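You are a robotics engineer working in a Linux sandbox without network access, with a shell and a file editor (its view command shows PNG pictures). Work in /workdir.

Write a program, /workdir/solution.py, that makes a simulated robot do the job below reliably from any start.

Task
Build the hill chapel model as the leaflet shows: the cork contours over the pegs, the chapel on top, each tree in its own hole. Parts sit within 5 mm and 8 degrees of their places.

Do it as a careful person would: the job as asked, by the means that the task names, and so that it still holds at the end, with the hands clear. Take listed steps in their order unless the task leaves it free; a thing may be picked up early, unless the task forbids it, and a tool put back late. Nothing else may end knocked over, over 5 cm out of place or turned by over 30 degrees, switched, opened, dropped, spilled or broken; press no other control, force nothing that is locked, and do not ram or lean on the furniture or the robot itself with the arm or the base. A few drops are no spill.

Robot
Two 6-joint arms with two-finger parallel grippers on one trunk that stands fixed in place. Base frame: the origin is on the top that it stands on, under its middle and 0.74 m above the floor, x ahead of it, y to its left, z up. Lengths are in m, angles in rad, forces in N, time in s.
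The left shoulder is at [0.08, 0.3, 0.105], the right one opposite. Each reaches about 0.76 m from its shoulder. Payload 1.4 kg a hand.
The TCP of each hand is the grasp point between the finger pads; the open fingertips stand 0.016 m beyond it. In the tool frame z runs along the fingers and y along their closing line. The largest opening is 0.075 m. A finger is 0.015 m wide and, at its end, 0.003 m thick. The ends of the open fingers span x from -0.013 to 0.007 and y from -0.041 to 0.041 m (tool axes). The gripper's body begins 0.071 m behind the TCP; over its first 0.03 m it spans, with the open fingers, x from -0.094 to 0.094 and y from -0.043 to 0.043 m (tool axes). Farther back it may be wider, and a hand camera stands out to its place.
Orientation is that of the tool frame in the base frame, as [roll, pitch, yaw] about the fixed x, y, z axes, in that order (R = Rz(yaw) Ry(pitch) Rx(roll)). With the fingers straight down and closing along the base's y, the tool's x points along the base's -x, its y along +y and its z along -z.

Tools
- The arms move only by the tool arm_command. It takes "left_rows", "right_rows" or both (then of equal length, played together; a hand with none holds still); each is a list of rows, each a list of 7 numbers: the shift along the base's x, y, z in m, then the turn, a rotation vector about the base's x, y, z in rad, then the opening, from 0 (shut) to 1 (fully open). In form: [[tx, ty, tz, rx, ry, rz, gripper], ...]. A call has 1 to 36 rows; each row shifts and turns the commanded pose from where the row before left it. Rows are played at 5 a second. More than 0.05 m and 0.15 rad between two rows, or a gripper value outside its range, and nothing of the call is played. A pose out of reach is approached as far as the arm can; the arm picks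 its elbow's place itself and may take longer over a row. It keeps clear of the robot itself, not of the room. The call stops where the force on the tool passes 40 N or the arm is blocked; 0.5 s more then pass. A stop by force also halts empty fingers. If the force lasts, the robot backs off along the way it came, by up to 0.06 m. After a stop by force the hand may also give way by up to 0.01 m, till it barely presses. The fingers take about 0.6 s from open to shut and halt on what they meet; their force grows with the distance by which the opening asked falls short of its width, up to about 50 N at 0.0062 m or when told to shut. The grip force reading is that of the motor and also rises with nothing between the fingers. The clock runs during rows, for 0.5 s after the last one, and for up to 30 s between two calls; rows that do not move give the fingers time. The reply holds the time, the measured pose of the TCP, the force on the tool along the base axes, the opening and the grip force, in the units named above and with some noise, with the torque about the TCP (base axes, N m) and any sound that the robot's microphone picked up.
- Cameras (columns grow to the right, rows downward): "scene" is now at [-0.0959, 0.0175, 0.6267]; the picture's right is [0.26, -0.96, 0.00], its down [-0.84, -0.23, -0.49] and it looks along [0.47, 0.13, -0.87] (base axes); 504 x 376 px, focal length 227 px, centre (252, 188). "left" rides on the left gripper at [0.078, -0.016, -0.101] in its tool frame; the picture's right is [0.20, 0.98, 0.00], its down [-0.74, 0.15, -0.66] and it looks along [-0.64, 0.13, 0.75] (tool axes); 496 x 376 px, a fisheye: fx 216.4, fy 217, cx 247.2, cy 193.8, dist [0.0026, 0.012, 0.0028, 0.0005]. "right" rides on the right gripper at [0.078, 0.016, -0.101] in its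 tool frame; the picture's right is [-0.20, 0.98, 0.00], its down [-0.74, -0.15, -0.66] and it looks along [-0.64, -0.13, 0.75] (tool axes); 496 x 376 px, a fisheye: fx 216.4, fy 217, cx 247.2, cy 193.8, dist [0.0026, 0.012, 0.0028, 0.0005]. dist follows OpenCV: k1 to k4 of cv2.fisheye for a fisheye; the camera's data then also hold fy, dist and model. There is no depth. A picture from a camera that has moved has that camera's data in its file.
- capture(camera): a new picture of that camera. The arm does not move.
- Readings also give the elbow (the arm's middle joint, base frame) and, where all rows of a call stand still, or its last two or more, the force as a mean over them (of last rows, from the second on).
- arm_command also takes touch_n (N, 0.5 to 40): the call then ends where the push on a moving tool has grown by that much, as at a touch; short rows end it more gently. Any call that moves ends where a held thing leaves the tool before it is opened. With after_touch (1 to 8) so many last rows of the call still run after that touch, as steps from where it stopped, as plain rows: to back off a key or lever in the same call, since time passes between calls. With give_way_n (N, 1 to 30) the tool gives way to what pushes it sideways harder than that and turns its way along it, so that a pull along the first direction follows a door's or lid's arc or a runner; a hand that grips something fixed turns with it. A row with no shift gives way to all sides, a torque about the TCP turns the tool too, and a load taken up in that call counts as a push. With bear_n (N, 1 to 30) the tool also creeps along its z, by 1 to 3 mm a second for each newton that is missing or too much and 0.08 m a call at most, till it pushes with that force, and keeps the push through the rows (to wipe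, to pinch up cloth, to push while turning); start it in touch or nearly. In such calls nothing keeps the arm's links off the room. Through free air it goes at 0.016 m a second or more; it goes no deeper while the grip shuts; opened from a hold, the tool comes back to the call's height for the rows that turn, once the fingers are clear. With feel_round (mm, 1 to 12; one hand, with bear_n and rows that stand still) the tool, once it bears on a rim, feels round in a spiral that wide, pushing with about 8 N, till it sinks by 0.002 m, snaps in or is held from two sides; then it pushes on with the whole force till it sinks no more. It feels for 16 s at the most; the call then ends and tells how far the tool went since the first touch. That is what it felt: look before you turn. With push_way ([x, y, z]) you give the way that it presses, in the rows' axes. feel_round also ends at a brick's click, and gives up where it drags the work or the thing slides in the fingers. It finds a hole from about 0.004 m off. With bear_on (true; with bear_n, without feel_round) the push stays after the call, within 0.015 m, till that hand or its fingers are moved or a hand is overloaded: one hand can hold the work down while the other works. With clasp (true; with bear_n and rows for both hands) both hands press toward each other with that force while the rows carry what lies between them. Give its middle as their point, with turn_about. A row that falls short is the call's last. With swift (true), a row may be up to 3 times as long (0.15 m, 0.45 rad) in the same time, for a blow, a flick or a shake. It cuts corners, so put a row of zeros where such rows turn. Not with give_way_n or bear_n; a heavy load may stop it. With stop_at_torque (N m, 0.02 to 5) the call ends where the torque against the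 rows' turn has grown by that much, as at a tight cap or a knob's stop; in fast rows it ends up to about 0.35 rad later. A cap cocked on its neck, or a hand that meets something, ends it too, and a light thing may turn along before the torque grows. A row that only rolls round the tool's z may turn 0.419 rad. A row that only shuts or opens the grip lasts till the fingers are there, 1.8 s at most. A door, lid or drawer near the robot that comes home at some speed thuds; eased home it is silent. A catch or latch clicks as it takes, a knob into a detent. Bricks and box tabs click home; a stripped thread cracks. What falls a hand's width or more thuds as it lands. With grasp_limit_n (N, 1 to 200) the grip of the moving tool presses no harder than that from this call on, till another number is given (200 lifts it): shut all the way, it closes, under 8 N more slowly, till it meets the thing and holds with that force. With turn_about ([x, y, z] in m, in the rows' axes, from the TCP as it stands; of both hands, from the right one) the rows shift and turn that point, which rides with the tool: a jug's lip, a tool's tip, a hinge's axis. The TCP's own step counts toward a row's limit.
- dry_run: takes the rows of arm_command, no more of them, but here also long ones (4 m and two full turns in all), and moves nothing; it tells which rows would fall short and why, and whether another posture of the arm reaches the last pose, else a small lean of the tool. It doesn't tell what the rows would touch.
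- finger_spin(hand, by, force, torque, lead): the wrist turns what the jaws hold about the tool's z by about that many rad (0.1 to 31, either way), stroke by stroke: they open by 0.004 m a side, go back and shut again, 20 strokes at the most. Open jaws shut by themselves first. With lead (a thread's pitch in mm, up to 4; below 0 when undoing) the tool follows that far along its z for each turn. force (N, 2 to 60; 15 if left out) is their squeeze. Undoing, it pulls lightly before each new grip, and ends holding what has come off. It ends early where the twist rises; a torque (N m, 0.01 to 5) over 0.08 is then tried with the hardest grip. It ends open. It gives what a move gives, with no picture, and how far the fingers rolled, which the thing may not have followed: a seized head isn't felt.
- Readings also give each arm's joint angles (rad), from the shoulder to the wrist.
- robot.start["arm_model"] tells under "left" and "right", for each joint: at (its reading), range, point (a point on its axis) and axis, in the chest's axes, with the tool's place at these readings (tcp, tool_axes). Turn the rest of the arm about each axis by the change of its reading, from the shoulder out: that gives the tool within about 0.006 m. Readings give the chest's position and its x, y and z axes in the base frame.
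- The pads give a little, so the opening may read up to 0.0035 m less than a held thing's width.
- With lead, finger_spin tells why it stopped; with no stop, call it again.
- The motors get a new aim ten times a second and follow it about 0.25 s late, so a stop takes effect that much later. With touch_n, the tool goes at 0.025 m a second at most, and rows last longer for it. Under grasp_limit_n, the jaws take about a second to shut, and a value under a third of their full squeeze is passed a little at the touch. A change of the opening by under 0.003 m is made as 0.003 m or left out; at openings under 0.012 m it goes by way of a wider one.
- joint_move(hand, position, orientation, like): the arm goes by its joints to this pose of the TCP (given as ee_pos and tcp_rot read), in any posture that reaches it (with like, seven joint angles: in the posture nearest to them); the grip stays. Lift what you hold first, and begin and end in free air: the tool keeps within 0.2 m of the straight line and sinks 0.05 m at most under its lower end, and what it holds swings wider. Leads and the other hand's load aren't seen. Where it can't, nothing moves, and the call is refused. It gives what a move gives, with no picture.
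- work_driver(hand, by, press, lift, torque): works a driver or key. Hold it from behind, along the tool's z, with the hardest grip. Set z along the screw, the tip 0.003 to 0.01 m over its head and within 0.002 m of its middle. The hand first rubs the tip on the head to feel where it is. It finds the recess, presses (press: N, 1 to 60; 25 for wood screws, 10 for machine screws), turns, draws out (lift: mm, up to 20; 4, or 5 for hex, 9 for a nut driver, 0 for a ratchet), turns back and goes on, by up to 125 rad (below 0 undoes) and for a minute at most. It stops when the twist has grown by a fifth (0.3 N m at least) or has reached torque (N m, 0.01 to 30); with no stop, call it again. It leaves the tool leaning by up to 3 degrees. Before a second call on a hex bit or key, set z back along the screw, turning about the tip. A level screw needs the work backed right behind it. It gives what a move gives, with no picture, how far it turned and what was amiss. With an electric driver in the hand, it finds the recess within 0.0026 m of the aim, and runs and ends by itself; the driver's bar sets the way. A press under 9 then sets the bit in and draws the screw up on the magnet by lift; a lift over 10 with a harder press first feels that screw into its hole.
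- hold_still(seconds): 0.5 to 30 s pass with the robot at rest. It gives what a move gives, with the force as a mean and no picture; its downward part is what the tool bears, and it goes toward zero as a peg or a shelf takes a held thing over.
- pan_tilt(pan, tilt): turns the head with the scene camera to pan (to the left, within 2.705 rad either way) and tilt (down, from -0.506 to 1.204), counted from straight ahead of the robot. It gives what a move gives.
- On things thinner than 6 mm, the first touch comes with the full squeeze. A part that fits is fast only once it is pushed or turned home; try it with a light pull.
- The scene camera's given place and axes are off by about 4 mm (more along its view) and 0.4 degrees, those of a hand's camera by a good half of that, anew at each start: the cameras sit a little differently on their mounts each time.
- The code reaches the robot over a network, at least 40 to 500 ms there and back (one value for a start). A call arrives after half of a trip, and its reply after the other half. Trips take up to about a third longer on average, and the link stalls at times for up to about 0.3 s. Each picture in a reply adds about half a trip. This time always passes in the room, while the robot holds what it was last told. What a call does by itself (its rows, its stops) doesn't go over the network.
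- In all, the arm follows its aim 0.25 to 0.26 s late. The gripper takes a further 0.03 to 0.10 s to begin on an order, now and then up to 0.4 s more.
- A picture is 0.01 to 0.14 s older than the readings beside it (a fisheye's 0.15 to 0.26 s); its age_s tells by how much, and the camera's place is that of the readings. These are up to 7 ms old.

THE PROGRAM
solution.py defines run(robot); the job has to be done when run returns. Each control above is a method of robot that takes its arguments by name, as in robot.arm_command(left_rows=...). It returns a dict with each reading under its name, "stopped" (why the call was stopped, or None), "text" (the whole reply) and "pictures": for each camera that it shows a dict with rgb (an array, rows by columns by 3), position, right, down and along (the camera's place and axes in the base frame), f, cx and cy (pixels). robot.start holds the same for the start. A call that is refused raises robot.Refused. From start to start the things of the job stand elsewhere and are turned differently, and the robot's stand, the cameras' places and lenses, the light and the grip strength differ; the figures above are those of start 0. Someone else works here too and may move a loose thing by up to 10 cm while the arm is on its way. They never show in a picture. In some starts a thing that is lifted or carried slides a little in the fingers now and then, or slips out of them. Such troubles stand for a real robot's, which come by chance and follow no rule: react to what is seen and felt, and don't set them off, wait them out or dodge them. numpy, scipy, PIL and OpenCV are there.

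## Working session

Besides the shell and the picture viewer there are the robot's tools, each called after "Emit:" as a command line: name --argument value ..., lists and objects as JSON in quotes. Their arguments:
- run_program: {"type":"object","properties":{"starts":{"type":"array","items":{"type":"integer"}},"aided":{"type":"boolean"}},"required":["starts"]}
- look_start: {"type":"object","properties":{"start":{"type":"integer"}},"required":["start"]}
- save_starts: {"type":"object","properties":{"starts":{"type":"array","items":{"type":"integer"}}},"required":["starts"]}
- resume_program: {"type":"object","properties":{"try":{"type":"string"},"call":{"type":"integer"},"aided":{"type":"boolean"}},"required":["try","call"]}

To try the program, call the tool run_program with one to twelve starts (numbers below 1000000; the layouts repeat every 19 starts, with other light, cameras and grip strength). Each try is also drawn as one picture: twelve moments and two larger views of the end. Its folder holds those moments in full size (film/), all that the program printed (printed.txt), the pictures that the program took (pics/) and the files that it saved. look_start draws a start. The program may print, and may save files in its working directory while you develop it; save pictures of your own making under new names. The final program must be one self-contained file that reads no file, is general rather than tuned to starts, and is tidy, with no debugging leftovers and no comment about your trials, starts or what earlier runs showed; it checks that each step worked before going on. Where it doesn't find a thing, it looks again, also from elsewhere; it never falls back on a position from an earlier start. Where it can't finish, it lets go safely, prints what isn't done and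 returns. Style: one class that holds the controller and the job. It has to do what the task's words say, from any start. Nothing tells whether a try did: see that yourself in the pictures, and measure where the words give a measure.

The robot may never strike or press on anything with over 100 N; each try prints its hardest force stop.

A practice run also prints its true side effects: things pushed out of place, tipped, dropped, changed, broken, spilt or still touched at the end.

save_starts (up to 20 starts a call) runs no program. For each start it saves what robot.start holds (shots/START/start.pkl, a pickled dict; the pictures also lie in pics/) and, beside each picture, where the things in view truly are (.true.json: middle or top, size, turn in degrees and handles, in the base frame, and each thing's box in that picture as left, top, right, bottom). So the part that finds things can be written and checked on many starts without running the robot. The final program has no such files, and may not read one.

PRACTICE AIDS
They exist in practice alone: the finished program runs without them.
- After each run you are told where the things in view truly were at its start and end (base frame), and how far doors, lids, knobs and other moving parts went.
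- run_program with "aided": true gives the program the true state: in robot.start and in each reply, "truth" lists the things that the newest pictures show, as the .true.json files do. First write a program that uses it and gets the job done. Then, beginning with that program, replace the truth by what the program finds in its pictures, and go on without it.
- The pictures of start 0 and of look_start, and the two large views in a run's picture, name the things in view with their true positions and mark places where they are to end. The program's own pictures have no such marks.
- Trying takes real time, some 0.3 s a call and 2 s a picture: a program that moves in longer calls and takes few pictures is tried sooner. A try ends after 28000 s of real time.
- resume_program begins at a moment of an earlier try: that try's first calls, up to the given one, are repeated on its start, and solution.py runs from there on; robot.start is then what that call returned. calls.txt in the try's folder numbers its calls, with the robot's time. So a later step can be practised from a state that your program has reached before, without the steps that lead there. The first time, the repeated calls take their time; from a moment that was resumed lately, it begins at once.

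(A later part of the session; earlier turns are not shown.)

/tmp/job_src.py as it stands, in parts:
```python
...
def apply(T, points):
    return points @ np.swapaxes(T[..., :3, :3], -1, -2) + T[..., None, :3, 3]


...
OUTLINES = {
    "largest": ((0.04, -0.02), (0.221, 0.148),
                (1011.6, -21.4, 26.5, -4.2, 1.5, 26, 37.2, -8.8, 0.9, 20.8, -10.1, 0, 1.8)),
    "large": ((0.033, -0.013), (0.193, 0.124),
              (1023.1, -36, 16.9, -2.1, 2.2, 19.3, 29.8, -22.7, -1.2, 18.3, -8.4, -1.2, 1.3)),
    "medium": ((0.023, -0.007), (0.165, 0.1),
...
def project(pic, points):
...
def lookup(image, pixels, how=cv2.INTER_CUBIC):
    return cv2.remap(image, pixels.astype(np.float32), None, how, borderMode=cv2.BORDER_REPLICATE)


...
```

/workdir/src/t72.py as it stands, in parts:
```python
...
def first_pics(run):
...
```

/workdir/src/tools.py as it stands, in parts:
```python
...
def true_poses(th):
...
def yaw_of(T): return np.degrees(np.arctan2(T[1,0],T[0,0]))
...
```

```bash
cd /workdir/src; cat c_parts.py d_class.py
```

```text
# ------------------------------------------------------------------------------------------ parts

FOLDS = {"nave": 2, "tower": 4, "spire": 4, "spruce": 24, "birch": 24}
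TREES = ("spruce", "birch")
TILTS = np.radians(np.arange(-30, 61, 5))
ALL_TILTS = np.r_[TILTS, np.radians((-90, -75, -60, -50, 65, 70, 80, 90, 105))]
HOOK_TILTS = np.radians((10, 25, 35, 43, 49, 54))
SKEWS = np.radians((0, -10, 10, -20, 20))
TOPPLED = {"nave": [(X, 90), (X, 133), (Y, 90)], "tower": [(X, 90)], "spire": [(X, 109)],
           "spruce": [(Y, 104), (Y, -104)], "birch": [(Y, 76), (Y, -76)]}


def place(base, T, mouth=0.0, **fields):
    """Where a part can be put: its pose on a base (None: the table), and the height above that
    pose at which it first meets its peg or hole."""
    return Record(**fields, base=base, T=T, mouth=mouth)


def stages(board):
    """The leaflet's steps. Each lists its seats, the places on the baseboard for one kind of part."""
    def seat(kind, x, y, z, mouth):
        return place(board, shift(x, y, z), mouth, name=f"{kind} at ({x:.3f}, {y:.3f})", kind=kind, part=None)

    levels = {name: BOARD_TOP + LAYER * number for number, name in enumerate(OUTLINES)}
    summit = levels["smallest"] + LAYER
    return [*[[seat(name, 0, 0, z, PEG_TOP - z)] for name, z in levels.items()],
            [seat(kind, x, 0, summit, PEG_TOP - summit) for kind, x in (("nave", WIDE_PEG), ("tower", SQUARE_PEG))],
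            [seat("spire", SQUARE_PEG, 0, summit + 0.058, 0.008)],
            [seat(kind, x, y, levels[name], LAYER) for name, holes in TREE_HOLES.items() for kind, x, y in holes]]


def likenesses(kind):
    """The turns that leave a part looking the same."""
    return spin(Z, np.linspace(0, 2 * np.pi, FOLDS.get(kind, 1), endpoint=False))


def rests_of(kind):
    """The ways a part can rest with its middle over the origin, the upright one first."""
    turns = np.array([np.eye(4)] + [spin(axis, np.radians(angle)) for axis, angle in TOPPLED.get(kind, [])])
    middles = apply(turns, SHAPES[kind].middle[None])[:, 0]
    return shift(*-middles[:, :2].T, -apply(turns, SHAPES[kind].corners)[..., 2].min(1)) @ turns


def laid_down(kind, T):
    """The pose nearest to T in which a part rests on the table."""
    rests = (rests_of(kind)[:, None] @ likenesses(kind)).reshape(-1, 4, 4)
    rest = rests[(rests[:, 2, :3] @ T[2, :3]).argmax()]
    turn, middle = T[:3, :3] @ rest[:3, :3].T, apply(T, SHAPES[kind].middle[None])[0]
    return shift(*middle[:2]) @ spin(Z, np.arctan2(turn[1, 0] - turn[0, 1], turn[0, 0] + turn[1, 1])) @ rest


def misfit(kind, T, goal):
    """The step from a goal to a part's pose T, but for turns that don't show."""
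    step = min((between(goal @ turn, T) for turn in likenesses(kind)), key=lambda step: norm(step[3:]))
    return step * np.r_[np.ones(5), kind not in TREES]


def pinches(centre, heading, width, play, cost=0.0, pad=None, tilts=ALL_TILTS, roll=0.0):
    """Tool poses, from two sides and at all tilts, that pinch across heading at centre. pad is the
    tool's point that gets there; without it the fingertips go as low as the part's underside allows."""
    found = []
    for turn, tilt in product((heading, heading + np.pi), tilts):
        leaning = spin(Y, -tilt) @ FINGERS_DOWN @ spin(Z, roll)
        if pad is None:
            fingers = apply(leaning, np.vstack([finger.dots for finger in FINGERS.values()]))
            tips = fingers[fingers[:, 2] < fingers[:, 2].min() + 0.008]
            tool = shift(*-(tips.min(0) + tips.max(0))[:2] / 2, 0.002 - tips[:, 2].min()) @ leaning
        else:
            tool = leaning @ shift(*-np.array(pad))
        found.append((shift(*centre) @ spin(Z, turn) @ tool, width, min(play, (FULL_OPENING - width) / 2),
                      cost + 1.5 * (tilt - 0.25) ** 2))
    return found


def grasp_table(grasps):
    return Record(**dict(zip(("T", "width", "play", "cost"), map(np.array, zip(*grasps)))))


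def grasps_of(kind):
    """The ways to hold a part. A contour is pinched between its window and its rim."""
    if kind in OUTLINES:
        piece = SHAPES[kind].pieces[0]
        rim = along(piece.starts, piece.ends, np.full(len(piece.starts), 8))[0]
        places = [(1, 1, 0), (1, -1, 0), (0, -1, 0)] if kind in WINDOWED else [(1, 1, 0), (1, 1, 0.02), (1, 1, 0.036)]
        found = []
        for axis, sign, aside in places:
            strip = rim[abs(rim[:, 1 - axis] - aside) < 0.008, axis] * sign
            inner = WINDOW[axis] / 2 if kind in WINDOWED else strip.min()
            centre, width = np.eye(3)[axis] * sign * (strip.max() + inner) / 2 + aside * X, strip.max() - inner
            cost = 0.5 * (width > 0.062) + 0.2 * (axis == 0) + 20 * aside
            found += pinches(centre, (1 - axis) * np.pi / 2, width, 0.008, cost, tilts=TILTS)
    elif kind == "nave":
        found = [way for heading, width, cost in ((0, 0.033, 0), (np.pi / 2, 0.064, 1))
                 for way in pinches((0, 0, 0.017), heading, width, 0.01, cost, (-0.003, 0, 0.006))]
    elif kind == "tower":
        found = [way for heading in (0, np.pi / 2) for z, cost in ((0.044, 0), (0.052, 0.3))
                 for way in pinches((0, 0, z), heading, 0.028, 0.01, cost, (-0.002, 0, 0.008))]
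    elif kind == "spire":
        found = [way for heading in (0, np.pi / 2) for way in pinches((0, 0, 0), heading, 0.028, 0.01)]
    else:
        z, width = (0.0305, 0.02) if kind == "spruce" else (0.035, 0.022)
        # With the hand leaning back, the crown hides the trunk from the camera.
        found = [pinches((0, 0, z), 0, width, 0.008, 2 * (tilt < 0), (-0.002, 0, 0.0085), [tilt])[0] for tilt in ALL_TILTS]
    return grasp_table(found)


def pick_out(grasps, which):
    return Record(**{key: values[which] for key, values in vars(grasps).items()})


def rise(mouth):
    """How far a part is lifted to be clear of its place."""
    return max(mouth, 0.006) + 0.006


def backed_off(tool, lift, retreat):
    """A tool pose lifted, then drawn back halfway between straight up and along the fingers."""
    return pose(position=np.multiply.outer(lift, Z) + retreat * unit(Z - tool[..., :3, 2])) @ tool


def towed(body, T):
    """Steps of a fingertip in a contour's window, by heading and length, and the poses that they drag it to."""
    ways, pace = spin(Z, np.radians(np.arange(0, 360, 15)))[:, :3, 0], 0.007
    local = ways @ T[:3, :3]
    contacts, poses = local / abs(local[:, :2] * 2 / WINDOW).max(1)[:, None], [np.repeat(T[None], len(ways), 0)]
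    for _ in range(27):
        pivots = apply(poses[-1], contacts[:, None])[:, 0]
        levers = (pivots - apply(poses[-1], body.middle[None])[:, 0]) * (1, 1, 0)
        turns = pace * np.cross(levers, ways)[:, 2] / (1.1 * body.radius ** 2 + (levers ** 2).sum(1))
        poses.append(pose(position=pivots + pace * ways) @ spin(Z, turns) @ pose(position=-pivots) @ poses[-1])
    # The fingertip crosses the window for one pace before it pulls.
    return ways[:, None] * pace * np.arange(4, 29, 3)[:, None], np.stack(poses[3::3], 1)


GRASPS = {kind: grasps_of(kind) for kind in [*OUTLINES, *FOLDS]}
HOOKS = grasp_table([way for heading, roll in product(np.radians(range(0, 180, 15)), np.radians(range(-90, 91, 45)))
                     for way in pinches((0, 0, 0.002), heading, 0, 0, tilts=HOOK_TILTS, roll=roll)])
PRESSES = grasp_table(pinches((0, 0, LAYER), 0, 0.044, 0, tilts=TILTS))
FLAT = np.array([1, 1, 0, 0, 0, 1])
DRIFT = np.array([0.001, 0.001, 0.001, 0.0015, 0.0015, 0.0015])
STIFFNESS = np.array([80, 80, 80, 25, 10, 10])
JOLT = np.array([0.004, 0.004, 0.004, 0.06, 0.06, 0.06])
RETREAT, RELEASE = 0.055, 1.0
SCATTER = 0.002
SLIDE = np.array([0.0008, 0.0003, 0.0008, 0.008, 0.03, 0.012])
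SNUG = np.array([0.0003, 0.0003, 0.00005, 0.0005, 0.0005, 0.008])
BOUNDS = np.array([0.003, 0.003, 0.0025, 0.06, 0.06, 0.07])


class ChapelBuilder:
    """Sees, plans and moves the two arms to build the model."""

    def __init__(self, robot):
        self.robot, self.state, self.spread = robot, np.zeros(0), np.zeros((0, 0))
        self.arms = [self.new_arm(name) for name in SIDES]
        head = self.new_node("head", None, given_pose(robot.start["pictures"]["scene"]), [0] * 6)
        self.scene = self.new_node("scene", head, np.eye(4), [0.004] * 3 + [0.007] * 3 + [0.3] * 3)
        self.things = {}
        for name in ["baseboard", "leaflet", *OUTLINES, "rack", *RACK_ROW, "tower", "spire", "nave"]:
            kind = name.split()[0]
            self.things[name] = self.new_node(name, None, None, [0] * 6, kind=kind, shape=SHAPES[kind],
                                              sure=False, missed=0, sought=0)
        self.board, self.rack = self.things["baseboard"], self.things["rack"]
        self.slots = {name: place(self.rack, shift(x, 0, 0.004), 0.016) for name, x in RACK_ROW.items()}
        self.stages = stages(self.board)
        self.table, self.bare, self.care = None, None, 1.0
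        self.read(robot.start)

    # ------------------------------------------------------------------------------- the estimate

    def new_node(self, name, parent, T, sigmas, **fields):
        """A frame that rides on a parent (None: the table), with its errors in the filter's state."""
        block = slice(len(self.state), len(self.state) + len(sigmas))
        self.state, self.spread = np.pad(self.state, (0, len(sigmas))), np.pad(self.spread, (0, len(sigmas)))
        self.spread[block, block] = np.diag(np.square(sigmas))
        return Record(name=name, parent=parent, T=T, block=block, **fields)

    def new_arm(self, name):
        """Each joint's reading errs by an offset, by sag under load, by play and by a drifting rest."""
        start = self.robot.start
        foot = self.new_node("foot", None, shift(0.06, 0.3 * SIDES[name]), [0.007] * 3 + [0.015] * 3)
        tool = pose(Rotation.from_euler("xyz", start[name + "_tcp_rot"]).as_matrix(), start[name + "_ee_pos"])
        q = joint_angles(inverse(foot.T) @ tool)
        arm = self.new_node(name, foot, None, np.r_[[0.04] * 6, 0, 0.002, 0.003, 0.01, 0.01, 0.01, [0.002] * 6, DRIFT],
                            side=SIDES[name], q=q, command=q, parked=np.array([q[0], -0.3, 1.12, 1.5, 0, 0]), held=None,
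                            grip=FULL_OPENING, play=np.zeros(6), bias=np.zeros(6), friction=np.ones(6), fumbles=[])
        arm.camera = self.new_node(name, arm, inverse(tool) @ given_pose(start["pictures"][name]),
                                   [0.002] * 3 + [0.006] * 3 + [0.5, 0.5, 0.3])
        return arm

    def read(self, reply):
        for arm in self.arms:
            tool = pose(Rotation.from_euler("xyz", reply[arm.name + "_tcp_rot"]).as_matrix(), reply[arm.name + "_ee_pos"])
            self.note_motion(arm, tool)
            arm.opening = reply[arm.name + "_opening"]

    def note_motion(self, arm, tool):
        """Take a new reading of the tool's pose; the drifting part of the error fades as the arm moves."""
        q = joint_angles(inverse(arm.parent.T) @ tool)
        drift = slice(arm.block.stop - 6, arm.block.stop)
        fade = np.exp(-abs(q - arm.q).sum() / 0.4)
        self.state[drift] *= fade
        self.spread[drift] *= fade
        self.spread[:, drift] *= fade
        self.spread[drift, drift] += np.diag((1 - fade ** 2) * DRIFT ** 2)
        arm.play, arm.q = np.clip(arm.play + (q - arm.q) / 0.004, -1, 1), q
        arm.causes = np.array([np.ones(6), gravity_torques(q), arm.play, np.ones(6)])

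    def joint_errors(self, arm, state):
        return (state[arm.block].reshape(4, 6) * arm.causes).sum(0)

    def placement(self, node, state):
        """A node's pose, and the twist that it gets from a change of the state."""
        if node is None:
            return np.eye(4), np.zeros((6, len(state)))
        base, twists = self.placement(node.parent, state)
        if node in self.arms:
            frames = base @ links(node.q + self.joint_errors(node, state))
            twists[:, node.block] = (joint_twists(frames)[:, None] * node.causes).reshape(6, -1)
            return frames[-1], twists
        T = base @ nudged(node.T, state[node.block])
        twists[:, node.block][:, :6] = lever(base[:3, :3], T[:3, 3])
        return T, twists

    def where(self, node):
        return self.placement(node, self.state)[0]

    def put_node(self, node, parent, T, sigmas):
        """Start afresh with a node at pose T on a parent; it is fixed along the axes without doubt."""
        node.parent, node.T, node.sure, node.freedom = parent, T, True, np.greater(sigmas, 0)
        self.state[node.block] = self.spread[node.block] = self.spread[:, node.block] = 0
        self.loosen(node, sigmas)

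    def loosened(self, spread, node, sigmas):
        """The spread with more doubt about an arm's joints or a thing's pose; a held one turns about the pads."""
        spread, last, causes = spread.copy(), slice(node.block.stop - 6, node.block.stop), np.diag(sigmas)
        if node.parent in self.arms:
            causes = lever(np.eye(3), 0.008 * Z - node.T[:3, 3]) @ causes
        spread[last, last] += causes @ causes.T
        return spread

    def loosen(self, node, sigmas):
        self.spread = self.loosened(self.spread, node, sigmas)

    def relative(self, node, parent):
        return inverse(self.where(parent)) @ self.where(node)

    def arm_solids(self, arm, q, opening):
        """Fingers, hand and links for joint readings q."""
        frames = np.moveaxis(self.where(arm.parent) @ links(q + self.joint_errors(arm, self.state)), -3, 0)
        parts = [(FINGERS[side], frames[-1] @ shift(y=side * opening / 2)) for side in FINGERS]
        parts += [(HANDS[arm.side], frames[-1]), *zip(LINK_SHAPES[::-1], frames[3::-1])]
        return [Record(shape=body, T=T) for body, T in parts]

    def robot_solids(self, without=None, parked=False):
        solids = [solid for arm in self.arms if arm is not without
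                  for solid in self.arm_solids(arm, arm.parked if parked else arm.q, arm.opening)]
        return solids + [Record(shape=STAND, T=np.eye(4))]

    def solids(self, things):
        return [Record(shape=thing.shape, T=self.where(thing)) for thing in things]

    def is_mounted(self, thing):
        return any(seat.part is thing for stage in self.stages for seat in stage)

    def sure_things(self):
        return [thing for thing in self.things.values() if thing.sure and getattr(thing.parent, "sure", True)]

    # ------------------------------------------------------------------------------------- seeing

    def fit(self, data, camera, things, spread):
        """The state and spread that a picture leads to, and how well each thing then agrees with it."""
        pic, state, arm = picture(data, self.table), self.state, camera.parent
        focal, centre = pic.focal, pic.centre
        carried = [(thing, thing.shape, np.eye(4)) for thing in things]
        blockers = self.robot_solids(without=arm)
        if arm in self.arms:
            carried += [(arm, FINGERS[side], shift(y=side * arm.opening / 2)) for side in FINGERS]
            carried += [(arm, HANDS[arm.side], np.eye(4))]
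            blockers += self.arm_solids(arm, arm.q, arm.opening)[-2:]
        edged = [item for item in carried if item[1].slack and not (item[0] is arm and arm.held)]
        hiding = [item for item in carried if not item[1].slack or (item[0] is arm and arm.held)]
        for turn in range(9):
            pic.T, camera_twists = self.placement(camera, state)
            lens = state[camera.block][6:]
            pic.centre, pic.focal = centre + lens[:2], focal + lens[2]
            placed = [self.placement(node, state) for node, _, _ in edged]
            targets = [Record(shape=body, T=T @ offset) for (_, body, offset), (T, _) in zip(edged, placed)]
            pic.blockers = blockers + [Record(shape=body, T=self.placement(node, state)[0] @ offset)
                                       for node, body, offset in hiding]
            edges = expected_edges(pic, targets, pic.blockers)
            rows = np.zeros((len(edges.owner), len(state)))
            for number, (_, twists) in enumerate(placed):
                rows[edges.owner == number] = edges.twist[edges.owner == number] @ (twists - camera_twists)
            rows[:, camera.block][:, 6:] = np.c_[edges.across, (edges.across * (edges.pixel - centre) / focal).sum(1)]
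            used = np.flatnonzero(rows.any(0) & (spread.diagonal() > 0))
            rows, prior = rows[:, used], spread[np.ix_(used, used)]
            doubt = np.sqrt(((rows @ prior) * rows).sum(1) + edges.noise ** 2)
            reach = np.maximum(np.minimum(3 * doubt, 30) * 0.65 ** turn, np.maximum(2, 2.5 * edges.noise))
            errors, clarity = seen_edges(pic, edges, reach)
            weights = clarity / (1 + np.bincount(edges.owner)[edges.owner] / 60)
            offset = (state - self.state)[used]
            pull, information, errors = robust_step(rows, errors, weights, edges.noise, reach, prior, offset)
            state = self.state + spread[:, used] @ pull
            if turn and (reach <= np.maximum(2, 2.5 * edges.noise)).all():
                break
        gain = np.linalg.solve(np.eye(len(used)) + information @ prior, information)
        spread = spread - spread[:, used] @ gain @ spread[used]
        owners = [[node is thing or (node.parent is thing and (thing is self.rack or self.is_mounted(node)))
                   for node, _, _ in edged] for thing in things]
        found, expected = np.array(agreement(edges, errors, clarity, len(edged))) @ np.reshape(owners, (-1, len(edged))).T
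        names = [thing.name for thing in things]
        pic.T, pic.blockers = self.placement(camera, state)[0], pic.blockers + targets[len(things):]
        pic.found, pic.expected = dict(zip(names, found)), dict(zip(names, expected))
        pic.share = {name: (pic.found[name] + 1) / (pic.expected[name] + 1) for name in names}
        return Record(pic=pic, state=state, spread=(spread + spread.T) / 2)

    def absorb(self, data, camera, wanted=None):
        """Correct the estimate by a picture. Things that it shows a little off are followed; those
        that it doesn't show where they should be are no longer sure."""
        things, spread = self.sure_things(), self.spread
        best = self.fit(data, camera, things, spread)
        loose = [thing for thing in things if best.pic.expected[thing.name] > 15
                 and (thing.parent not in (self.board, self.rack) or thing is wanted)]
        doubtful = [thing for thing in loose if best.pic.share[thing.name] < 0.5]
        for _ in range(2 if doubtful else 0):
            wider = self.spread
            for thing in doubtful:
                wider = self.loosened(wider, thing, JOLT * thing.freedom)
            trial = self.fit(data, camera, things, wider)
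            better = [thing for thing in doubtful
                      if trial.pic.share[thing.name] > max(0.55, best.pic.share[thing.name] + 0.2)]
            if len(better) == len(doubtful):
                best, spread = trial, wider
            if len(better) in (0, len(doubtful)):
                break
            doubtful = better
        for thing in loose:
            shortfall = 0.35 * best.pic.expected[thing.name] - best.pic.found[thing.name]
            thing.missed = max(thing.missed + shortfall, 0) if best.pic.share[thing.name] < 0.5 else 0
        lost = [thing for thing in loose if thing.missed > (8 if thing is wanted or thing is self.board else 25)]
        for thing in lost:
            thing.sure, thing.missed = thing.parent in lost, 0
        if lost:
            best = self.fit(data, camera, self.sure_things(), spread)
        self.state, self.spread = best.state, best.spread
        return best.pic

    def snap(self, camera):
        """A picture from a camera that has come to rest."""
        for _ in range(3):
            before, data = self.where(camera), self.robot.capture(camera=camera.name)["pictures"][camera.name]
            if camera is not self.scene:
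                self.note_motion(camera.parent, given_pose(data) @ inverse(camera.T))
            if norm(between(before, self.where(camera))[:3]) < 0.003:
                break
        return data

    def look(self, camera, wanted=None):
        return self.absorb(self.snap(camera), camera, wanted)

    def guesses(self, thing, body, pics, others):
        """Where a lost thing may be: each guess has a parent, a pose, its doubt and a bonus for being likely."""
        sigmas = np.array([0.003 + 0.07 * body.radius] * 3 + [0.12] * 3)
        if thing.parent in self.arms:
            pads = self.where(thing.parent) @ shift(z=0.008)
            turns = [*spin(Y, (-0.5, -0.25, 0, 0.25, 0.5)), *spin(Z, (-0.3, 0.3))]
            return [(thing.parent, pads @ shift(x, 0, z) @ turn @ inverse(pads) @ self.where(thing), JOLT, 0)
                    for x, z, turn in product((-0.008, 0, 0.008), (-0.004, 0.006), turns)]
        turns = np.arange(0, 2 * np.pi / FOLDS.get(thing.kind, 1) - 0.01, np.pi / 18)
        allowed = grown(self.table, min(body.radius, 0.08))
        found = [(None, T, sigmas * FLAT, 0) for T in upright_poses(body, turns, pics, allowed, 8)]
        if thing.T is None:
            return found
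        last = self.where(thing)
        found.append((thing.parent, last, JOLT * thing.freedom, 0.1))
        if thing.kind in GRASPS:
            near = allowed & (norm(GRID - last[:2, 3], axis=2) < 0.3)
            fallen = fallen_poses(body, rests_of(thing.kind), pics, relief_of(others), near, 12)
            found += [(None, T, sigmas * (1, 1, 0.3, 0.6, 0.6, 1.5), -0.1) for T in fallen]
            found += [(self.board, self.goal_of(seat) @ shift(z=z), JOLT / 2, -0.1) for seat in self.open_seats()
                      if seat.kind == thing.kind and self.board.sure for z in np.arange(0, seat.mouth, 0.012)]
        return [(parent, T, doubt, bonus - 0.1 * (norm(T[:2, 3] - last[:2, 3]) > 0.15)) for parent, T, doubt, bonus in found]

    def search(self, thing, pics):
        """Look for a thing, with what rides on it, in pictures; true if it is found."""
        riders = [rider for rider in self.things.values() if rider.parent is thing and rider.sure]
        pieces = [moved(piece, rider.T) for rider in riders for piece in rider.shape.pieces]
        body = shape(*thing.shape.pieces, *pieces, slack=0.0005) if riders else thing.shape
        others = self.solids(self.sure_things())
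        pics = [Record(**{**vars(pic), "blockers": pic.blockers + others}) for pic in pics]
        for pic in pics:
            prepare_search(pic, pic.blockers)

        def tried(parent, T, sigmas, bonus):
            T, found, expected = fit_alone(body, T, sigmas, pics)
            free = parent or all(gap(body, T[None], other.shape, other.T, 0) > -0.0045 for other in others)
            sunk = sum(distance(other.shape, apply(inverse(other.T) @ T, insides(body))) < -0.002 for other in others)
            new = thing.kind not in FOLDS or novelty(body, T[None], pics)[0] > 0.15
            possible = free and new and np.mean(sunk) < 0.15 and apply(T, body.middle[None])[0, 2] > 0.003
            return Record(parent=parent, T=T, sigmas=sigmas, bonus=bonus, score=(found / (expected + 8) + bonus) * possible)

        fits = sorted((tried(*guess) for guess in self.guesses(thing, body, pics, others)), key=lambda fit: -fit.score)
        half_turn = shift(*body.middle) @ spin(Z, np.pi) @ shift(*-body.middle)
        fits += [tried(None, T, fit.sigmas, fit.bonus) for fit in fits[:3] if not fit.parent
                 for T in (fit.T, fit.T @ half_turn)]
        best = max(fits, key=lambda fit: fit.score, default=None)
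        if best and best.sigmas[2] and not best.parent:
            flat = tried(None, laid_down(thing.kind, best.T), JOLT * FLAT, best.bonus + 0.1)
            best = flat if flat.score > best.score else best
        if best and best.score > 0.45:
            if self.board.T is not None and not best.parent:
                lengthwise = self.where(self.board)[:3, 0]
                best.T = max(best.T @ likenesses(thing.kind), key=lambda turned: turned[:3, 0] @ lengthwise)
            self.put_node(thing, best.parent, inverse(self.where(best.parent)) @ best.T, 0.6 * best.sigmas)
            for rider in riders:
                self.state[rider.block] = 0
        return thing.sure
```

```bash
cd /workdir/src; cat f_job.py final.py
```

```text
    # ----------------------------------------------------------------------------------- handling

    def approach(self, arm, thing, grasp):
        """Bring the open hand over a part, following it if it has been moved. Gives the tool's pose
        in the part's frame, or None."""
        for _ in range(3):
            depth = self.depth_of(thing)
            cost, turn = self.ways(arm, thing.kind, grasp, self.where(thing), depth, self.obstacles(thing), False, 0.3)
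            tool = self.where(thing) @ turn[0] @ grasp.T[0]
            opening = grasp.width[0] + 2 * grasp.play[0]
            if np.isinf(cost[0]) or not self.travel(arm, self.hover(arm, tool, rise(depth)), opening):
                return None
            self.look(arm.camera, thing)
            if thing not in self.sure_things():
                return None
            if (abs(between(tool, self.where(thing) @ turn[0] @ grasp.T[0])) < 3 * BOUNDS).all():
                return turn[0] @ grasp.T[0]
        return None

    def reach_in(self, arm, thing, hold, lift):
        """Lower the fingers to the pose hold in a part's frame; true if they get there."""
        pads, weights = 0.01 * Z, np.array([1, 1, 1, 0.05, 0.05, 0.03])
        before = self.where(thing) @ hold
        if not self.glide(arm, [backed_off(before, lift, 0)]):
            return False
        self.look(arm.camera, thing)
        tool = self.where(thing) @ hold
        return (thing in self.sure_things() and (abs(between(before, tool)) < 2 * BOUNDS).all()
                and self.settle(arm, backed_off(tool, lift, 0), pads, weights * (1, 1, 0.4, 1, 1, 1), 0.002, 2) < 0.004
                and self.glide(arm, [tool]) and self.settle(arm, tool, pads, weights, 0.0015, 2) < 0.004)

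    def pinch(self, arm, thing, hold, grasp):
        """Shut the fingers on a part; true if they stop at its width."""
        if not (self.drive(arm, [], grip=0) and -0.006 < arm.opening - grasp.width[0] < 0.004):
            self.loosen(thing, JOLT * thing.freedom)
            return False
        # The pads centre the part and, unless it is round, turn it square to themselves.
        drift = between(np.eye(4), self.relative(thing, arm) @ hold) * (1, 0, 1, 0.5, 1, 0.5)
        square = hold if thing.kind in TREES else grasp.T[0]
        doubt = 1.5 * SLIDE + JOLT * (2.5 * norm(between(hold, square)[3:]) + (not self.is_upright(thing)))
        self.put_node(thing, arm, nudged(np.eye(4), drift) @ inverse(square), doubt)
        arm.held, arm.width = thing, arm.opening
        return True

    def drag(self, arm, thing, tow):
        """Pull a contour along by the fingertips in its window, then leave it to be looked for."""
        T, start = self.where(thing), self.where(arm)
        end, down = T @ tow.tool, shift(z=-0.006)
        self.glide(arm, [down @ start, down @ end], 0.008, free=False)
        self.glide(arm, [shift(*0.005 * unit((start - end)[:3, 3])) @ self.where(arm)], free=False)
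        self.put_node(thing, None, laid_down(thing.kind, T @ tow.end), JOLT * FLAT)
        thing.sure = False

    def perform(self, move):
        """Make a planned move; the arm ends clear of the part, with an empty hand."""
        arm, thing, grasp = move.arm, move.thing, move.grasp
        hold, lift = self.approach(arm, thing, grasp), rise(self.depth_of(thing))
        if hold is None:
            return
        posture, there = self.readings_for(arm, self.where(thing) @ hold), self.reach_in(arm, thing, hold, lift)
        if there and move.tow:
            self.drag(arm, thing, move.tow)
            self.withdraw(arm, lift + 0.006)
        elif there and self.pinch(arm, thing, hold, grasp):
            self.withdraw(arm, lift)
            for _ in range(2):
                if self.holds(arm):
                    self.put(arm, grasp, move.target)
            if self.holds(arm):
                self.set_aside(arm, grasp, move.seat)
        else:
            arm.fumbles.append(posture)
            self.withdraw(arm, lift, grasp.width[0] + 2 * grasp.play[0])
            self.look(arm.camera, thing)

    def holds(self, arm):
        """Whether the hand still holds its part; one that has slipped out counts as lost."""
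        if arm.held and arm.opening < arm.width - 0.007:
            self.lose(arm)
        return bool(arm.held)

    def lose(self, arm):
        thing, arm.held = arm.held, None
        self.put_node(thing, None, self.where(thing), JOLT)
        thing.sure = False

    def withdraw(self, arm, lift, opening=None):
        """Lift the hand and draw it back; with an opening, the fingers go there first."""
        if opening is not None:
            self.drive(arm, [], grip=opening)
        tool = self.where(arm)
        self.glide(arm, [backed_off(tool, lift, 0), self.tool_at(arm, self.hover(arm, tool, lift))], free=False)

    def watch(self, arm, slide=1.0):
        """Look at a held part, which may have slid; true if it is still held and seen."""
        if not self.holds(arm):
            return False
        thing = arm.held
        self.loosen(thing, slide * SLIDE)
        pic = self.look(arm.camera, thing)
        if not thing.sure and self.search(thing, [pic]):
            self.look(arm.camera, thing)
        seen, thing.sure = thing.sure, True
        return seen

    def carry(self, arm, grasp, target):
        """Bring the held part over a place. Gives that place, turned as suits the hand, with the height
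        from which the part may be let fall; or None."""
        thing, base = arm.held, target.base
        for _ in range(4):
            hold = Record(**{**vars(grasp), "T": self.relative(arm, thing)[None]})
            cost, variant = self.ways(arm, thing.kind, hold, self.goal_of(target), target.mouth, self.obstacles(), True, 0)
            turned = place(base, target.T @ pose(variant[0, :3, :3]), target.mouth, drop=variant[0, 2, 3])
            tool = self.goal_of(turned) @ hold.T[0]
            if np.isinf(cost[0]):
                return None
            arrived = self.travel(arm, self.hover(arm, tool, rise(target.mouth)))
            if not (self.watch(arm, 2) or (arm.held and not base)):
                return None
            if base and not base.sure:
                if not self.find(base):
                    return None
            elif arrived and (abs(between(tool, self.goal_of(turned) @ self.relative(arm, thing))) < 2 * BOUNDS).all():
                return turned
        return None

    def lower(self, arm, target):
        """Line the held part up over a place and bring it down; true once it is on."""
        thing, base, mouth, trim = arm.held, target.base, target.mouth, np.zeros(3)

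        def steer(height, z_weight, tolerance, tries, **options):
            weights = np.array([1, 1, z_weight, 0.03, 0.03, 0.03 * (thing.kind not in TREES) + 0.003])
            return self.settle(arm, tool(height), self.relative(thing, arm)[:3, 3], weights, tolerance, tries, **options)

        def tool(height):
            return pose(position=trim + height * Z) @ self.goal_of(target) @ self.relative(arm, thing)

        def in_sight(slide):
            return self.watch(arm, slide) and (not base or base.sure)

        def sink(height, forces):
            self.glide(arm, [tool(height - 0.003)], 0.008, free=False)
            for force in forces:
                if between(tool(height), self.where(arm))[2] > 0.0025:
                    self.shove(arm, tool(height), self.relative(thing, arm)[:3, 3], force)

        for share in (1, 0, 1.7, -0.7, 0):
            self.glide(arm, [tool(mouth + 0.007)])
            seen = in_sight(1)
            if arm.held and not base:
                steer(0.003, 1, 0.0015, 2)
                steer(0, 1, 0.001, 1, free=False)
                return self.holds(arm)
            if not seen:
                return False
            steer(mouth + 0.003, 0.5, 0.001, 2)
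            if not in_sight(0.3):
                return False
            steer(mouth + 0.0025, 0.4, 0.0007, 4)
            steer(mouth - 0.004, 0.4, 0, 1, free=False)
            sink(max(mouth - 0.012, 0), (4, 8))
            self.loosen(base, FLAT * BOUNDS / 4)
            self.loosen(arm, 2 * DRIFT)
            # A hand that gives way sideways may have swung the part about the pads.
            if not in_sight(1 + np.r_[0, 0, 0, Y] * norm(between(tool(0), self.where(arm))[:2]) / 0.0012):
                return False
            offset = misfit(thing.kind, self.where(thing), pose(position=trim) @ self.goal_of(target))
            if mouth - offset[2] > max(0.004, 1.5 * norm(offset[:2])) and norm(offset[3:5]) < 0.15:
                if offset[2] > target.drop + 0.004:
                    sink(target.drop, (5, 10, 15))
                self.loosen(base, FLAT * BOUNDS / 3)
                return True
            # The part rests on the mouth; if it seems higher or lower, its distance from the camera is misjudged.
            ray = unit((self.where(thing) - self.where(arm.camera))[:3, 3])
            trim = share * ray * np.clip((offset[2] + trim[2] - mouth) * ray[2] / (ray[2] ** 2 + 0.05), -0.004, 0.004)
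            self.glide(arm, [backed_off(self.where(arm), mouth + 0.007 - offset[2], 0)], free=False)
        return False

    def put(self, arm, grasp, target):
        """Put the held part in a place; true once it is let go."""
        thing, target = arm.held, self.carry(arm, grasp, target)
        if not target:
            return False
        on = self.lower(arm, target)
        offset = misfit(thing.kind, self.where(thing), self.goal_of(target))
        lift, height = max(rise(target.mouth) - max(offset[2], 0), 0), np.clip(offset[2], 0, target.mouth)
        if not on:
            arm.fumbles.append(arm.q)
            self.withdraw(arm, lift)
            return False
        arm.held = None
        self.withdraw(arm, lift, grasp.width[0] + RELEASE * grasp.play[0])
        if target.base:
            self.inspect(arm, thing, target, height)
        else:
            self.put_node(thing, None, shift(*offset[:2]) @ target.T, BOUNDS / 2 * (FLAT if target.T[2, 2] > 0.9 else 1))
            thing.sure = thing.kind not in TREES
        return True

    def inspect(self, arm, thing, target, highest):
        """See how far down into its place a part has come."""
        data, trials = self.snap(arm.camera), []
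        sigmas = np.array([0.0006, 0.0006, 0.002, 0.025, 0.025, 0.015])
        for height in np.arange(0, highest + 0.005, 0.005):
            self.put_node(thing, target.base, target.T @ shift(z=height), sigmas)
            share = self.fit(data, arm.camera, self.sure_things(), self.spread).pic.share[thing.name]
            trials.append((share if height else max(share, 0.3), -height))
        self.put_node(thing, target.base, target.T @ shift(z=-max(trials)[1]), sigmas)
        self.absorb(data, arm.camera, thing)

    def press(self, thing, seat):
        """Push a contour that hangs on the pegs down, with a finger on either side of them."""
        goal, others = self.goal_of(seat), self.obstacles(thing)
        costs = np.array([self.ways(arm, thing.kind, PRESSES, goal, 0.02, others, False, 0.5)[0] for arm in self.arms])
        number, way = np.unravel_index(costs.argmin(), costs.shape)
        arm, tool, lift = self.arms[number], goal @ PRESSES.T[way], rise(seat.mouth)
        above = self.readings_for(arm, backed_off(tool, lift, 0.02))
        if np.isfinite(costs.min()) and self.travel(arm, above, PRESSES.width[way]):
            self.look(arm.camera)
            if thing.sure and self.board.sure:
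                tool = self.goal_of(seat) @ PRESSES.T[way]
                self.glide(arm, [backed_off(tool, lift, 0)])
                self.glide(arm, [backed_off(tool, -0.002, 0)], 0.008, free=False)
                self.shove(arm, tool, 0.016 * Z, 12)
                self.glide(arm, [backed_off(tool, lift, 0), backed_off(tool, lift, 0.02)], free=False)
                self.loosen(self.board, FLAT * BOUNDS / 3)
                self.inspect(arm, thing, seat, seat.mouth)

    def set_aside(self, arm, grasp, seat):
        """Get rid of a held part that can't go on its seat as it is held. A tree goes back to the rack."""
        thing = arm.held
        if thing.kind in TREES:
            self.put(arm, grasp, self.slots[thing.name])
        if self.holds(arm):
            hold = Record(**{**vars(grasp), "T": self.relative(arm, thing)[None]})
            takes = np.array([[0 if other is arm else np.inf] for other in self.arms])
            spot = self.relay(thing, seat, hold, takes, self.obstacles())[1]
            if spot is None or not self.put(arm, grasp, place(None, spot)):
                self.let_go(arm)

    def let_go(self, arm):
        """Lower what a hand holds till it or the hand is about to touch something, and leave it there."""
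        if self.holds(arm):
            tools = shift(z=-np.arange(0, 0.4, 0.003)) @ self.where(arm)
            gaps = self.clearance(arm, self.readings_for(arm, tools), arm.opening, self.obstacles(), self.load_of(arm))
            self.glide(arm, [tools[np.argmax(gaps < 0.002)]], free=False)
            self.lose(arm)
            self.withdraw(arm, 0.02, arm.width + 0.012)

    # ------------------------------------------------------------------------------------ the job

    def nearest_arm(self, point):
        return min(self.arms, key=lambda arm: norm(self.where(arm.parent)[:3, 3] - point))

    def middle_of(self, thing):
        return apply(self.where(thing), thing.shape.middle[None])[0]

    def find(self, thing):
        """Look for a thing from where the cameras are, then from the hands, outward from where it was."""
        thing.sought += 1
        pics = [self.look(self.scene)] + [self.look(arm.camera) for arm in self.arms if not self.is_parked(arm)]
        if self.search(thing, pics) or thing.kind == "leaflet":
            return thing.sure
        last = thing if thing.T is not None else self.board
        centre = self.middle_of(last)[:2] if last.T is not None else GRID[self.table].mean(0)
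        targets = GRID[::10, ::10][self.table[::10, ::10]]
        for number in range(14):
            if not len(targets):
                break
            target = targets[norm(targets - centre, axis=1).argmin()]
            targets = targets[norm(targets - target, axis=1) > 0.1 * (number > 0) - 0.01]
            viewer = next((arm for arm in self.arms if arm.held), self.nearest_arm(np.r_[target, 0]))
            pic = self.view(viewer, np.r_[target, 0.02], (0.7, -0.7, 0)[number % 3])
            pics += [pic] if pic else []
            if pic and self.search(thing, pics[-3:]):
                return True
        return False

    def locate(self, *needed):
        """Look for whatever has left its place; true if the needed things are all found."""
        for thing in self.things.values():
            if not thing.sure and (thing in needed or thing.sought < 3):
                self.find(thing)
        return all(thing in self.sure_things() for thing in needed)

    def survey(self):
        """Find the table and the large things from the head, then the small ones from a hand."""
        def scene(data):
            pic = picture(data)
            pic.blockers = self.robot_solids()
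            prepare_search(pic, pic.blockers)
            return pic

        pics = [scene(self.robot.start["pictures"]["scene"])]
        for arm in self.arms:
            self.drive(arm, [arm.parked], 0.04)
        data = self.snap(self.scene)
        pics.append(scene(data))
        self.table, self.bare = table_cells(pics)
        for name, slot in self.slots.items():
            self.put_node(self.things[name], self.rack, slot.T, [0.0005, 0.0005, 0.0005, 0.02, 0.02, 0])
        for name in ("baseboard", "leaflet", *OUTLINES, "rack"):
            self.search(self.things[name], pics)
        pics = [self.absorb(data, self.scene)]
        for thing, turn in ((self.board, 0), (self.rack, 0.7), (self.rack, -0.7)):
            if thing.sure or self.find(thing):
                pics.append(self.view(self.nearest_arm(self.where(self.board)[:3, 3]), self.middle_of(thing), turn))
        for thing in self.things.values():
            if thing.sure or self.search(thing, [pic for pic in pics if pic]) or self.find(thing):
                footprint = grown(hull_of(np.c_[cells_at(apply(self.where(thing), thing.shape.corners))]), 0.012)
                self.table = hull_of(np.argwhere(self.table | footprint & (thing.kind != "leaflet")))
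                self.bare |= footprint & (thing.kind in GRASPS)

    def sits(self, thing, seat):
        """Whether a part is seen on its seat; if so, it counts as part of the model from now on."""
        T = self.relative(thing, self.board)
        if (abs(misfit(thing.kind, T, seat.T)) < BOUNDS * ((1, 1, 1.4, 1.8, 1.8, 1) if thing.kind in TREES else 1)).all():
            square = max(seat.T @ likenesses(thing.kind), key=lambda turned: turned[:3, 0] @ T[:3, 0])
            self.put_node(thing, self.board, *((T, BOUNDS / 4) if thing.kind in TREES else (square, SNUG)))
            seat.part = thing
        return seat.part is thing

    def mount(self, thing, seat):
        """Get a part onto its seat; true once it is seen to sit there."""
        turns = [0, 0.7, -0.7]
        for arm in self.arms:
            arm.fumbles = []
        for attempt in range(16):
            if not self.locate(self.board, thing, thing.parent or thing):
                return False
            if self.sits(thing, seat):
                return True
            offset = misfit(thing.kind, self.where(thing), self.goal_of(seat))
            nearly = (abs(offset * FLAT) < 2 * BOUNDS).all() and offset[2] < seat.mouth
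            if nearly and thing.kind in OUTLINES and attempt % 3:
                self.press(thing, seat)
            elif nearly and thing.kind not in OUTLINES and attempt % 2:
                self.loosen(thing, BOUNDS / 2)
                self.view(self.nearest_arm(self.middle_of(thing)), self.middle_of(thing), 0.7)
            elif move := self.next_move(thing, seat):
                self.perform(move)
            elif turns:
                self.view(self.nearest_arm(self.middle_of(thing)), self.middle_of(thing), turns.pop(0))
            else:
                break
        return False

    def open_seats(self):
        """The empty seats of the first step that has any."""
        return next(filter(None, ([seat for seat in stage if not seat.part] for stage in self.stages)), [])

    def review(self):
        """Look the finished model over; the seat of a part that isn't seen there is open again."""
        middle = self.middle_of(self.board)
        pics = [pic for turn in (0.8, -0.8) if (pic := self.view(self.nearest_arm(middle), middle, turn))]
        for seat in [seat for stage in self.stages for seat in stage if seat.kind not in OUTLINES]:
            found, expected = [sum(counts.get(seat.part.name, 0) for counts in both) for both in
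                               ([pic.found for pic in pics], [pic.expected for pic in pics])]
            if found < 0.3 * expected - 4:
                seat.part.sure, seat.part = False, None

    def assemble(self):
        """Fill the seats step by step and review the result; give up at the third setback."""
        setbacks = 0
        while self.open_seats() and setbacks < 3:
            if not self.mount(*self.choose(self.open_seats())):
                setbacks += 1
            elif not self.open_seats():
                self.review()
                setbacks += bool(self.open_seats())

    def build(self):
        """Do the whole job, and tell what is left if it can't be finished."""
        try:
            self.survey()
            self.assemble()
        except Exception as error:
            print("The work was broken off:", repr(error))
        for arm in self.arms:
            self.let_go(arm)
            self.park(arm)
        missing = [seat.name for stage in self.stages for seat in stage if not seat.part]
        print("Not done: " + ", ".join(missing) if missing else "The model is built.")


def run(robot):
    ChapelBuilder(robot).build()
```

```bash
cd /workdir/src; export OMP_NUM_THREADS=1; cat tools.py | head -60; ls /workdir/runs | tail -64 | tr '\n' ' '; python3 t72.py 027_start172
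```

```text
import sys,pickle,json,glob,time,os
sys.path.insert(0,'/workdir/dev')
from mont import mont
PARTS=sorted(glob.glob('/workdir/src/[a-f]_*.py'))
def source(): return ''.join(open(p).read() for p in PARTS)
open('/tmp/job_src.py','w').write(source())
exec(compile(source(),'/tmp/job_src.py','exec'))
np.set_printoptions(precision=4,suppress=True,linewidth=170)
def gam(a,g=.75): return (255*(a/255.)**g).astype(np.uint8)[:,:,::-1].copy()
def short(n): return n.replace('model ','').replace(' cork contour','').replace('chapel ','').replace('hill ','')
def truth_of(i):
    t={}
    for f in sorted(glob.glob(f'/workdir/shots/{i}/**/*.true.json',recursive=True)):
        j=json.load(open(f));j=j['things'] if isinstance(j,dict) else j
        for x in j: t[(x['name'],tuple(x['centre']))]=x
    return list(t.values())
def true_poses(th):
    out={};trees=[]
    for t in th:
        n=short(t['name'])
        if n not in SHAPES: continue
        T=spin(Z,np.radians(t['yaw']));m=SHAPES[n].middle*[1,1,0] if n!='leaflet' else np.zeros(3)
        T[:3,3]=np.r_[t['centre'][:2],t['foot_top_z'][0]]-T[:3,:3]@m
        if n in('spruce','birch'): trees.append((t['centre'][0],n,T))
        else: out[n]=T
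    trees.sort(key=lambda a:a[0])
    if len(trees)>=4 and [t[1] for t in trees[:4]]==['spruce','birch','spruce','spruce']:
        d=trees[3][2][:3,3]-trees[0][2][:3,3];R=shift(*trees[2][2][:2,3])@spin(Z,np.arctan2(d[1],d[0]));out['rack']=R
        for n,x in RACK_ROW.items(): out[n]=R@shift(x,0,.004)
    return out
def yaw_of(T): return np.degrees(np.arctan2(T[1,0],T[0,0]))
def err(name,T,U):
    f=360/FOLDS.get(name.split()[0],1);m=SHAPES[name.split()[0]].middle[None]
    return np.r_[(apply(T,m)-apply(U,m))[0]*1e3,(yaw_of(T)-yaw_of(U)+f/2)%f-f/2]
def draw(pic,scale=2):
    im=cv2.resize(gam(pic.rgb),None,fx=scale,fy=scale,interpolation=cv2.INTER_CUBIC)
    for u,x,n in zip((pic.edges.pixel+.5)*scale-.5,pic.errors,pic.edges.noise):
        cv2.circle(im,tuple(np.round(u*16).astype(int)),8*scale//1,(255,0,0) if np.isnan(x) else (0,255,0) if abs(x)<2*n else (0,0,255),-1,cv2.LINE_AA,4)
    return im
def wire(pic,solids,scale=2,im=None,col=(0,255,255)):
    if im is None: im=cv2.resize(gam(pic.rgb),None,fx=scale,fy=scale,interpolation=cv2.INTER_CUBIC)
    for s in solids:
        for p in s.shape.pieces:
          for q in (p,*p.holes):
            P=along(apply(s.T,q.starts),apply(s.T,q.ends),np.full(len(q.starts),12))[0];u=project(pic,P).reshape(-1,12,2)
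            for l in u:
                if in_frame(pic,l).any() and abs(l).max()<2000: cv2.polylines(im,[np.round(((l+.5)*scale-.5)*16).astype(np.int32)],False,col,1,cv2.LINE_AA,4)
    return im
def start_of(i): return pickle.load(open(f'/workdir/shots/{i}/start.pkl','rb'))
def load_log(run):
    d=glob.glob(f'/workdir/runs/{run}*')[0];L=pickle.load(open(d+'/log.pkl','rb'))
    files=sorted([f for f in glob.glob(d+'/pics/*.png') if not os.path.basename(f).startswith('000_')],key=lambda f:int(os.path.basename(f).split('_')[0]))
    for n,(name,kw,r) in enumerate(L):
        for cam,p in r['pictures'].items():
            f=f'{d}/pics/000_{cam}.png' if n==0 else files.pop(0)
            assert f.endswith(cam+'.png'),(f,cam,n)
            p['rgb']=cv2.imread(f)[:,:,::-1].copy()
    return L
def all_truth(L):
    t={}
022_start96 022_start97 022_start98 022_start99 023_start100 023_start101 023_start102 023_start103 023_start104 023_start105 023_start106 023_start107 023_start108 023_start109 023_start110 023_start111 024_start112 024_start113 024_start114 024_start115 024_start116 024_start117 024_start118 024_start119 024_start120 024_start121 024_start122 024_start99 025_start115 025_start123 025_start124 025_start125 025_start126 025_start127 025_start128 025_start129 025_start130 025_start131 025_start132 025_start134 026_start133 026_start135 026_start136 026_start137 026_start138 026_start139 026_start140 026_start141 026_start142 026_start143 026_start147 026_start153 027_start144 027_start145 027_start146 027_start148 027_start149 027_start150 027_start151 027_start152 027_start153 027_start154 027_start166 027_start172 192.0 0.0 0.0 0.0 0.0 -10.0 -> 198.7 -6.2 0.0 0.0 0.0 -17.0 95/188 0.48
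256.0 -44.0 0.0 0.0 0.0 170.0 -> 265.8 -43.2 0.0 0.0 0.0 168.1 86/230 0.36
152.0 -148.0 0.0 0.0 0.0 -20.0 -> 148.6 -135.0 0.0 0.0 0.0 -26.2 64/212 0.29
200.0 16.0 0.0 0.0 0.0 -40.0 -> 186.2 25.6 0.0 0.0 0.0 -25.4 79/164 0.46
240.0 -68.0 0.0 0.0 0.0 140.0 -> 261.4 -92.4 0.0 0.0 0.0 130.5 42/126 0.31
188.0 -12.0 0.0 0.0 0.0 20.0 -> 201.6 3.3 0.0 0.0 0.0 6.8 92/190 0.46
264.0 -32.0 0.0 -0.0 -0.0 -160.0 -> 252.5 -34.3 0.0 -0.0 -0.0 -173.9 65/212 0.30
172.0 -172.0 0.0 0.0 0.0 10.0 -> 170.7 -163.3 0.0 0.0 0.0 18.1 58/134 0.41
198.7 -6.2 0.0 0.0 0.0 -17.0 -> 199.5 -6.1 0.0 0.0 0.0 -17.5 93/188 0.47
266.7 -72.0 0.0 0.0 0.0 163.0 -> 255.2 -73.3 0.0 0.0 0.0 144.8 44/172 0.24
201.6 3.3 0.0 0.0 0.0 6.8 -> 201.6 3.4 0.0 0.0 0.0 6.6 92/190 0.46
290.3 -29.5 0.0 -0.0 -0.0 -173.2 -> 305.4 -13.6 0.0 -0.0 -0.0 -160.1 56/172 0.31
186.2 25.6 0.0 0.0 0.0 -25.4 -> 185.8 25.4 0.0 0.0 0.0 -24.8 78/164 0.45
243.9 -49.3 0.0 0.0 0.0 154.6 -> 247.8 -44.0 0.0 0.0 0.0 160.3 70/230 0.29
198.7 -6.2 0.0 0.0 0.0 -17.0
```

```bash
cd /workdir/src; export OMP_NUM_THREADS=1; sed -n 60,100p tools.py; cat > t73.py <<'E'
from t72 import *
b,pics,L=first_pics('027_start172')
for p in pics:
    pass
tr=L[0][2]['truth']
P=true_poses(tr)
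for n in OUTLINES:
    if n in P:
        m=apply(P[n],np.array([[0.06,-0.02*(n in('largest','large')),0.01],[-0.04,0,0.01],[0.0,-0.02,.01],[0.05,0.01,.01]]))
        print(n,P[n][:2,3],yaw_of(P[n]))
        for p in pics:
            print('   ',lookup(p.tones,(project(p,m)/2)[None],cv2.INTER_NEAREST)[0].ravel().round(2))
E
python3 t73.py
```

```text
    t={}
    for _,_,r in L:
        for x in r.get('truth',[]): t[(x['name'],tuple(x['centre']))]=x
    return list(t.values())
def replay_survey(run,known=None):
    L=load_log(run);b=ChapelBuilder(Record(start=L[0][2]));U=true_poses(all_truth(L));pics=[]
    for n,T in U.items():
        if known is None or n in known: b.put_node(b.things[n],None,T,FLAT*np.repeat([.002,.02],3))
    for name,kw,r in L[1:]:
        if name=='capture':
            c=kw['camera'];cam=b.scene if c=='scene' else [a for a in b.arms if a.name==c][0].camera
            pics.append(b.absorb(r['pictures'][c],cam))
        else: b.read(r)
    return b,U,pics
def md(s): return ' '.join('%.1f' % v for v in np.r_[s[:3] * 1e3, np.degrees(s[3:])])
def restore(run,n):
    b=ChapelBuilder.__new__(ChapelBuilder);b.care=1.;vars(b).update(pickle.load(open(f'/workdir/runs/{run}/state{n:03d}.pkl','rb')))
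    for st in b.stages:
        for s in st: s.base=b.board
    b.slots={name: place(b.rack, shift(x, 0, 0.004), 0.016) for name, x in RACK_ROW.items()}
    return b
def replay(b,L,a,z,hook=None):
    for n in range(a+1,z+1):
        name,kw,r=L[n]
        if name=='capture':
            c=kw['camera'];cam=b.scene if c=='scene' else [a for a in b.arms if a.name==c][0].camera
            if c!='scene' and cam.parent.held: b.loosen(cam.parent.held,SLIDE)
            if c!='scene': b.note_motion(cam.parent,given_pose(r['pictures'][c])@inverse(cam.T))
            pic=b.absorb(r['pictures'][c],cam)
            if hook: hook(n,pic,r)
        else: b.read(r)
largest [ 0.7219 -0.0539] -5.0
    [ 0.42 -0.58  0.3   0.39 -0.51  0.3   0.42 -0.56  0.3   0.44 -0.57  0.13]
    [ 0.42 -0.58  0.27  0.4  -0.5   0.27  0.42 -0.55  0.29  0.44 -0.58  0.1 ]
large [ 0.1874 -0.0087] -13.0
    [ 0.35 -0.55  0.45  0.35 -0.52  0.45  0.35 -0.54  0.46  0.35 -0.53  0.47]
    [ 0.35 -0.54  0.45  0.35 -0.52  0.46  0.35 -0.55  0.46  0.35 -0.52  0.47]
medium [ 0.1693 -0.194 ] 1.0
    [ 0.45 -0.61  0.07  0.45 -0.56  0.12  0.44 -0.54  0.07  0.44 -0.57  0.11]
    [ 0.44 -0.6   0.14  0.44 -0.56  0.15  0.42 -0.52  0.18  0.44 -0.56  0.14]
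small [ 0.726  -0.2332] 3.0000000000000004
    [ 0.35 -0.53  0.45  0.18 -0.23 -0.14  0.35 -0.52  0.44  0.34 -0.51  0.36]
    [ 0.34 -0.52  0.48  0.18 -0.23 -0.07  0.34 -0.52  0.46  0.35 -0.51  0.37]
smallest [ 0.2209 -0.3112] 2.0
    [ 0.43 -0.59  0.28  0.33 -0.32 -0.09  0.35 -0.37  0.31  0.43 -0.56  0.25]
    [ 0.42 -0.59  0.32  0.32 -0.35 -0.07  0.26 -0.26  0.29  0.42 -0.56  0.29]
```

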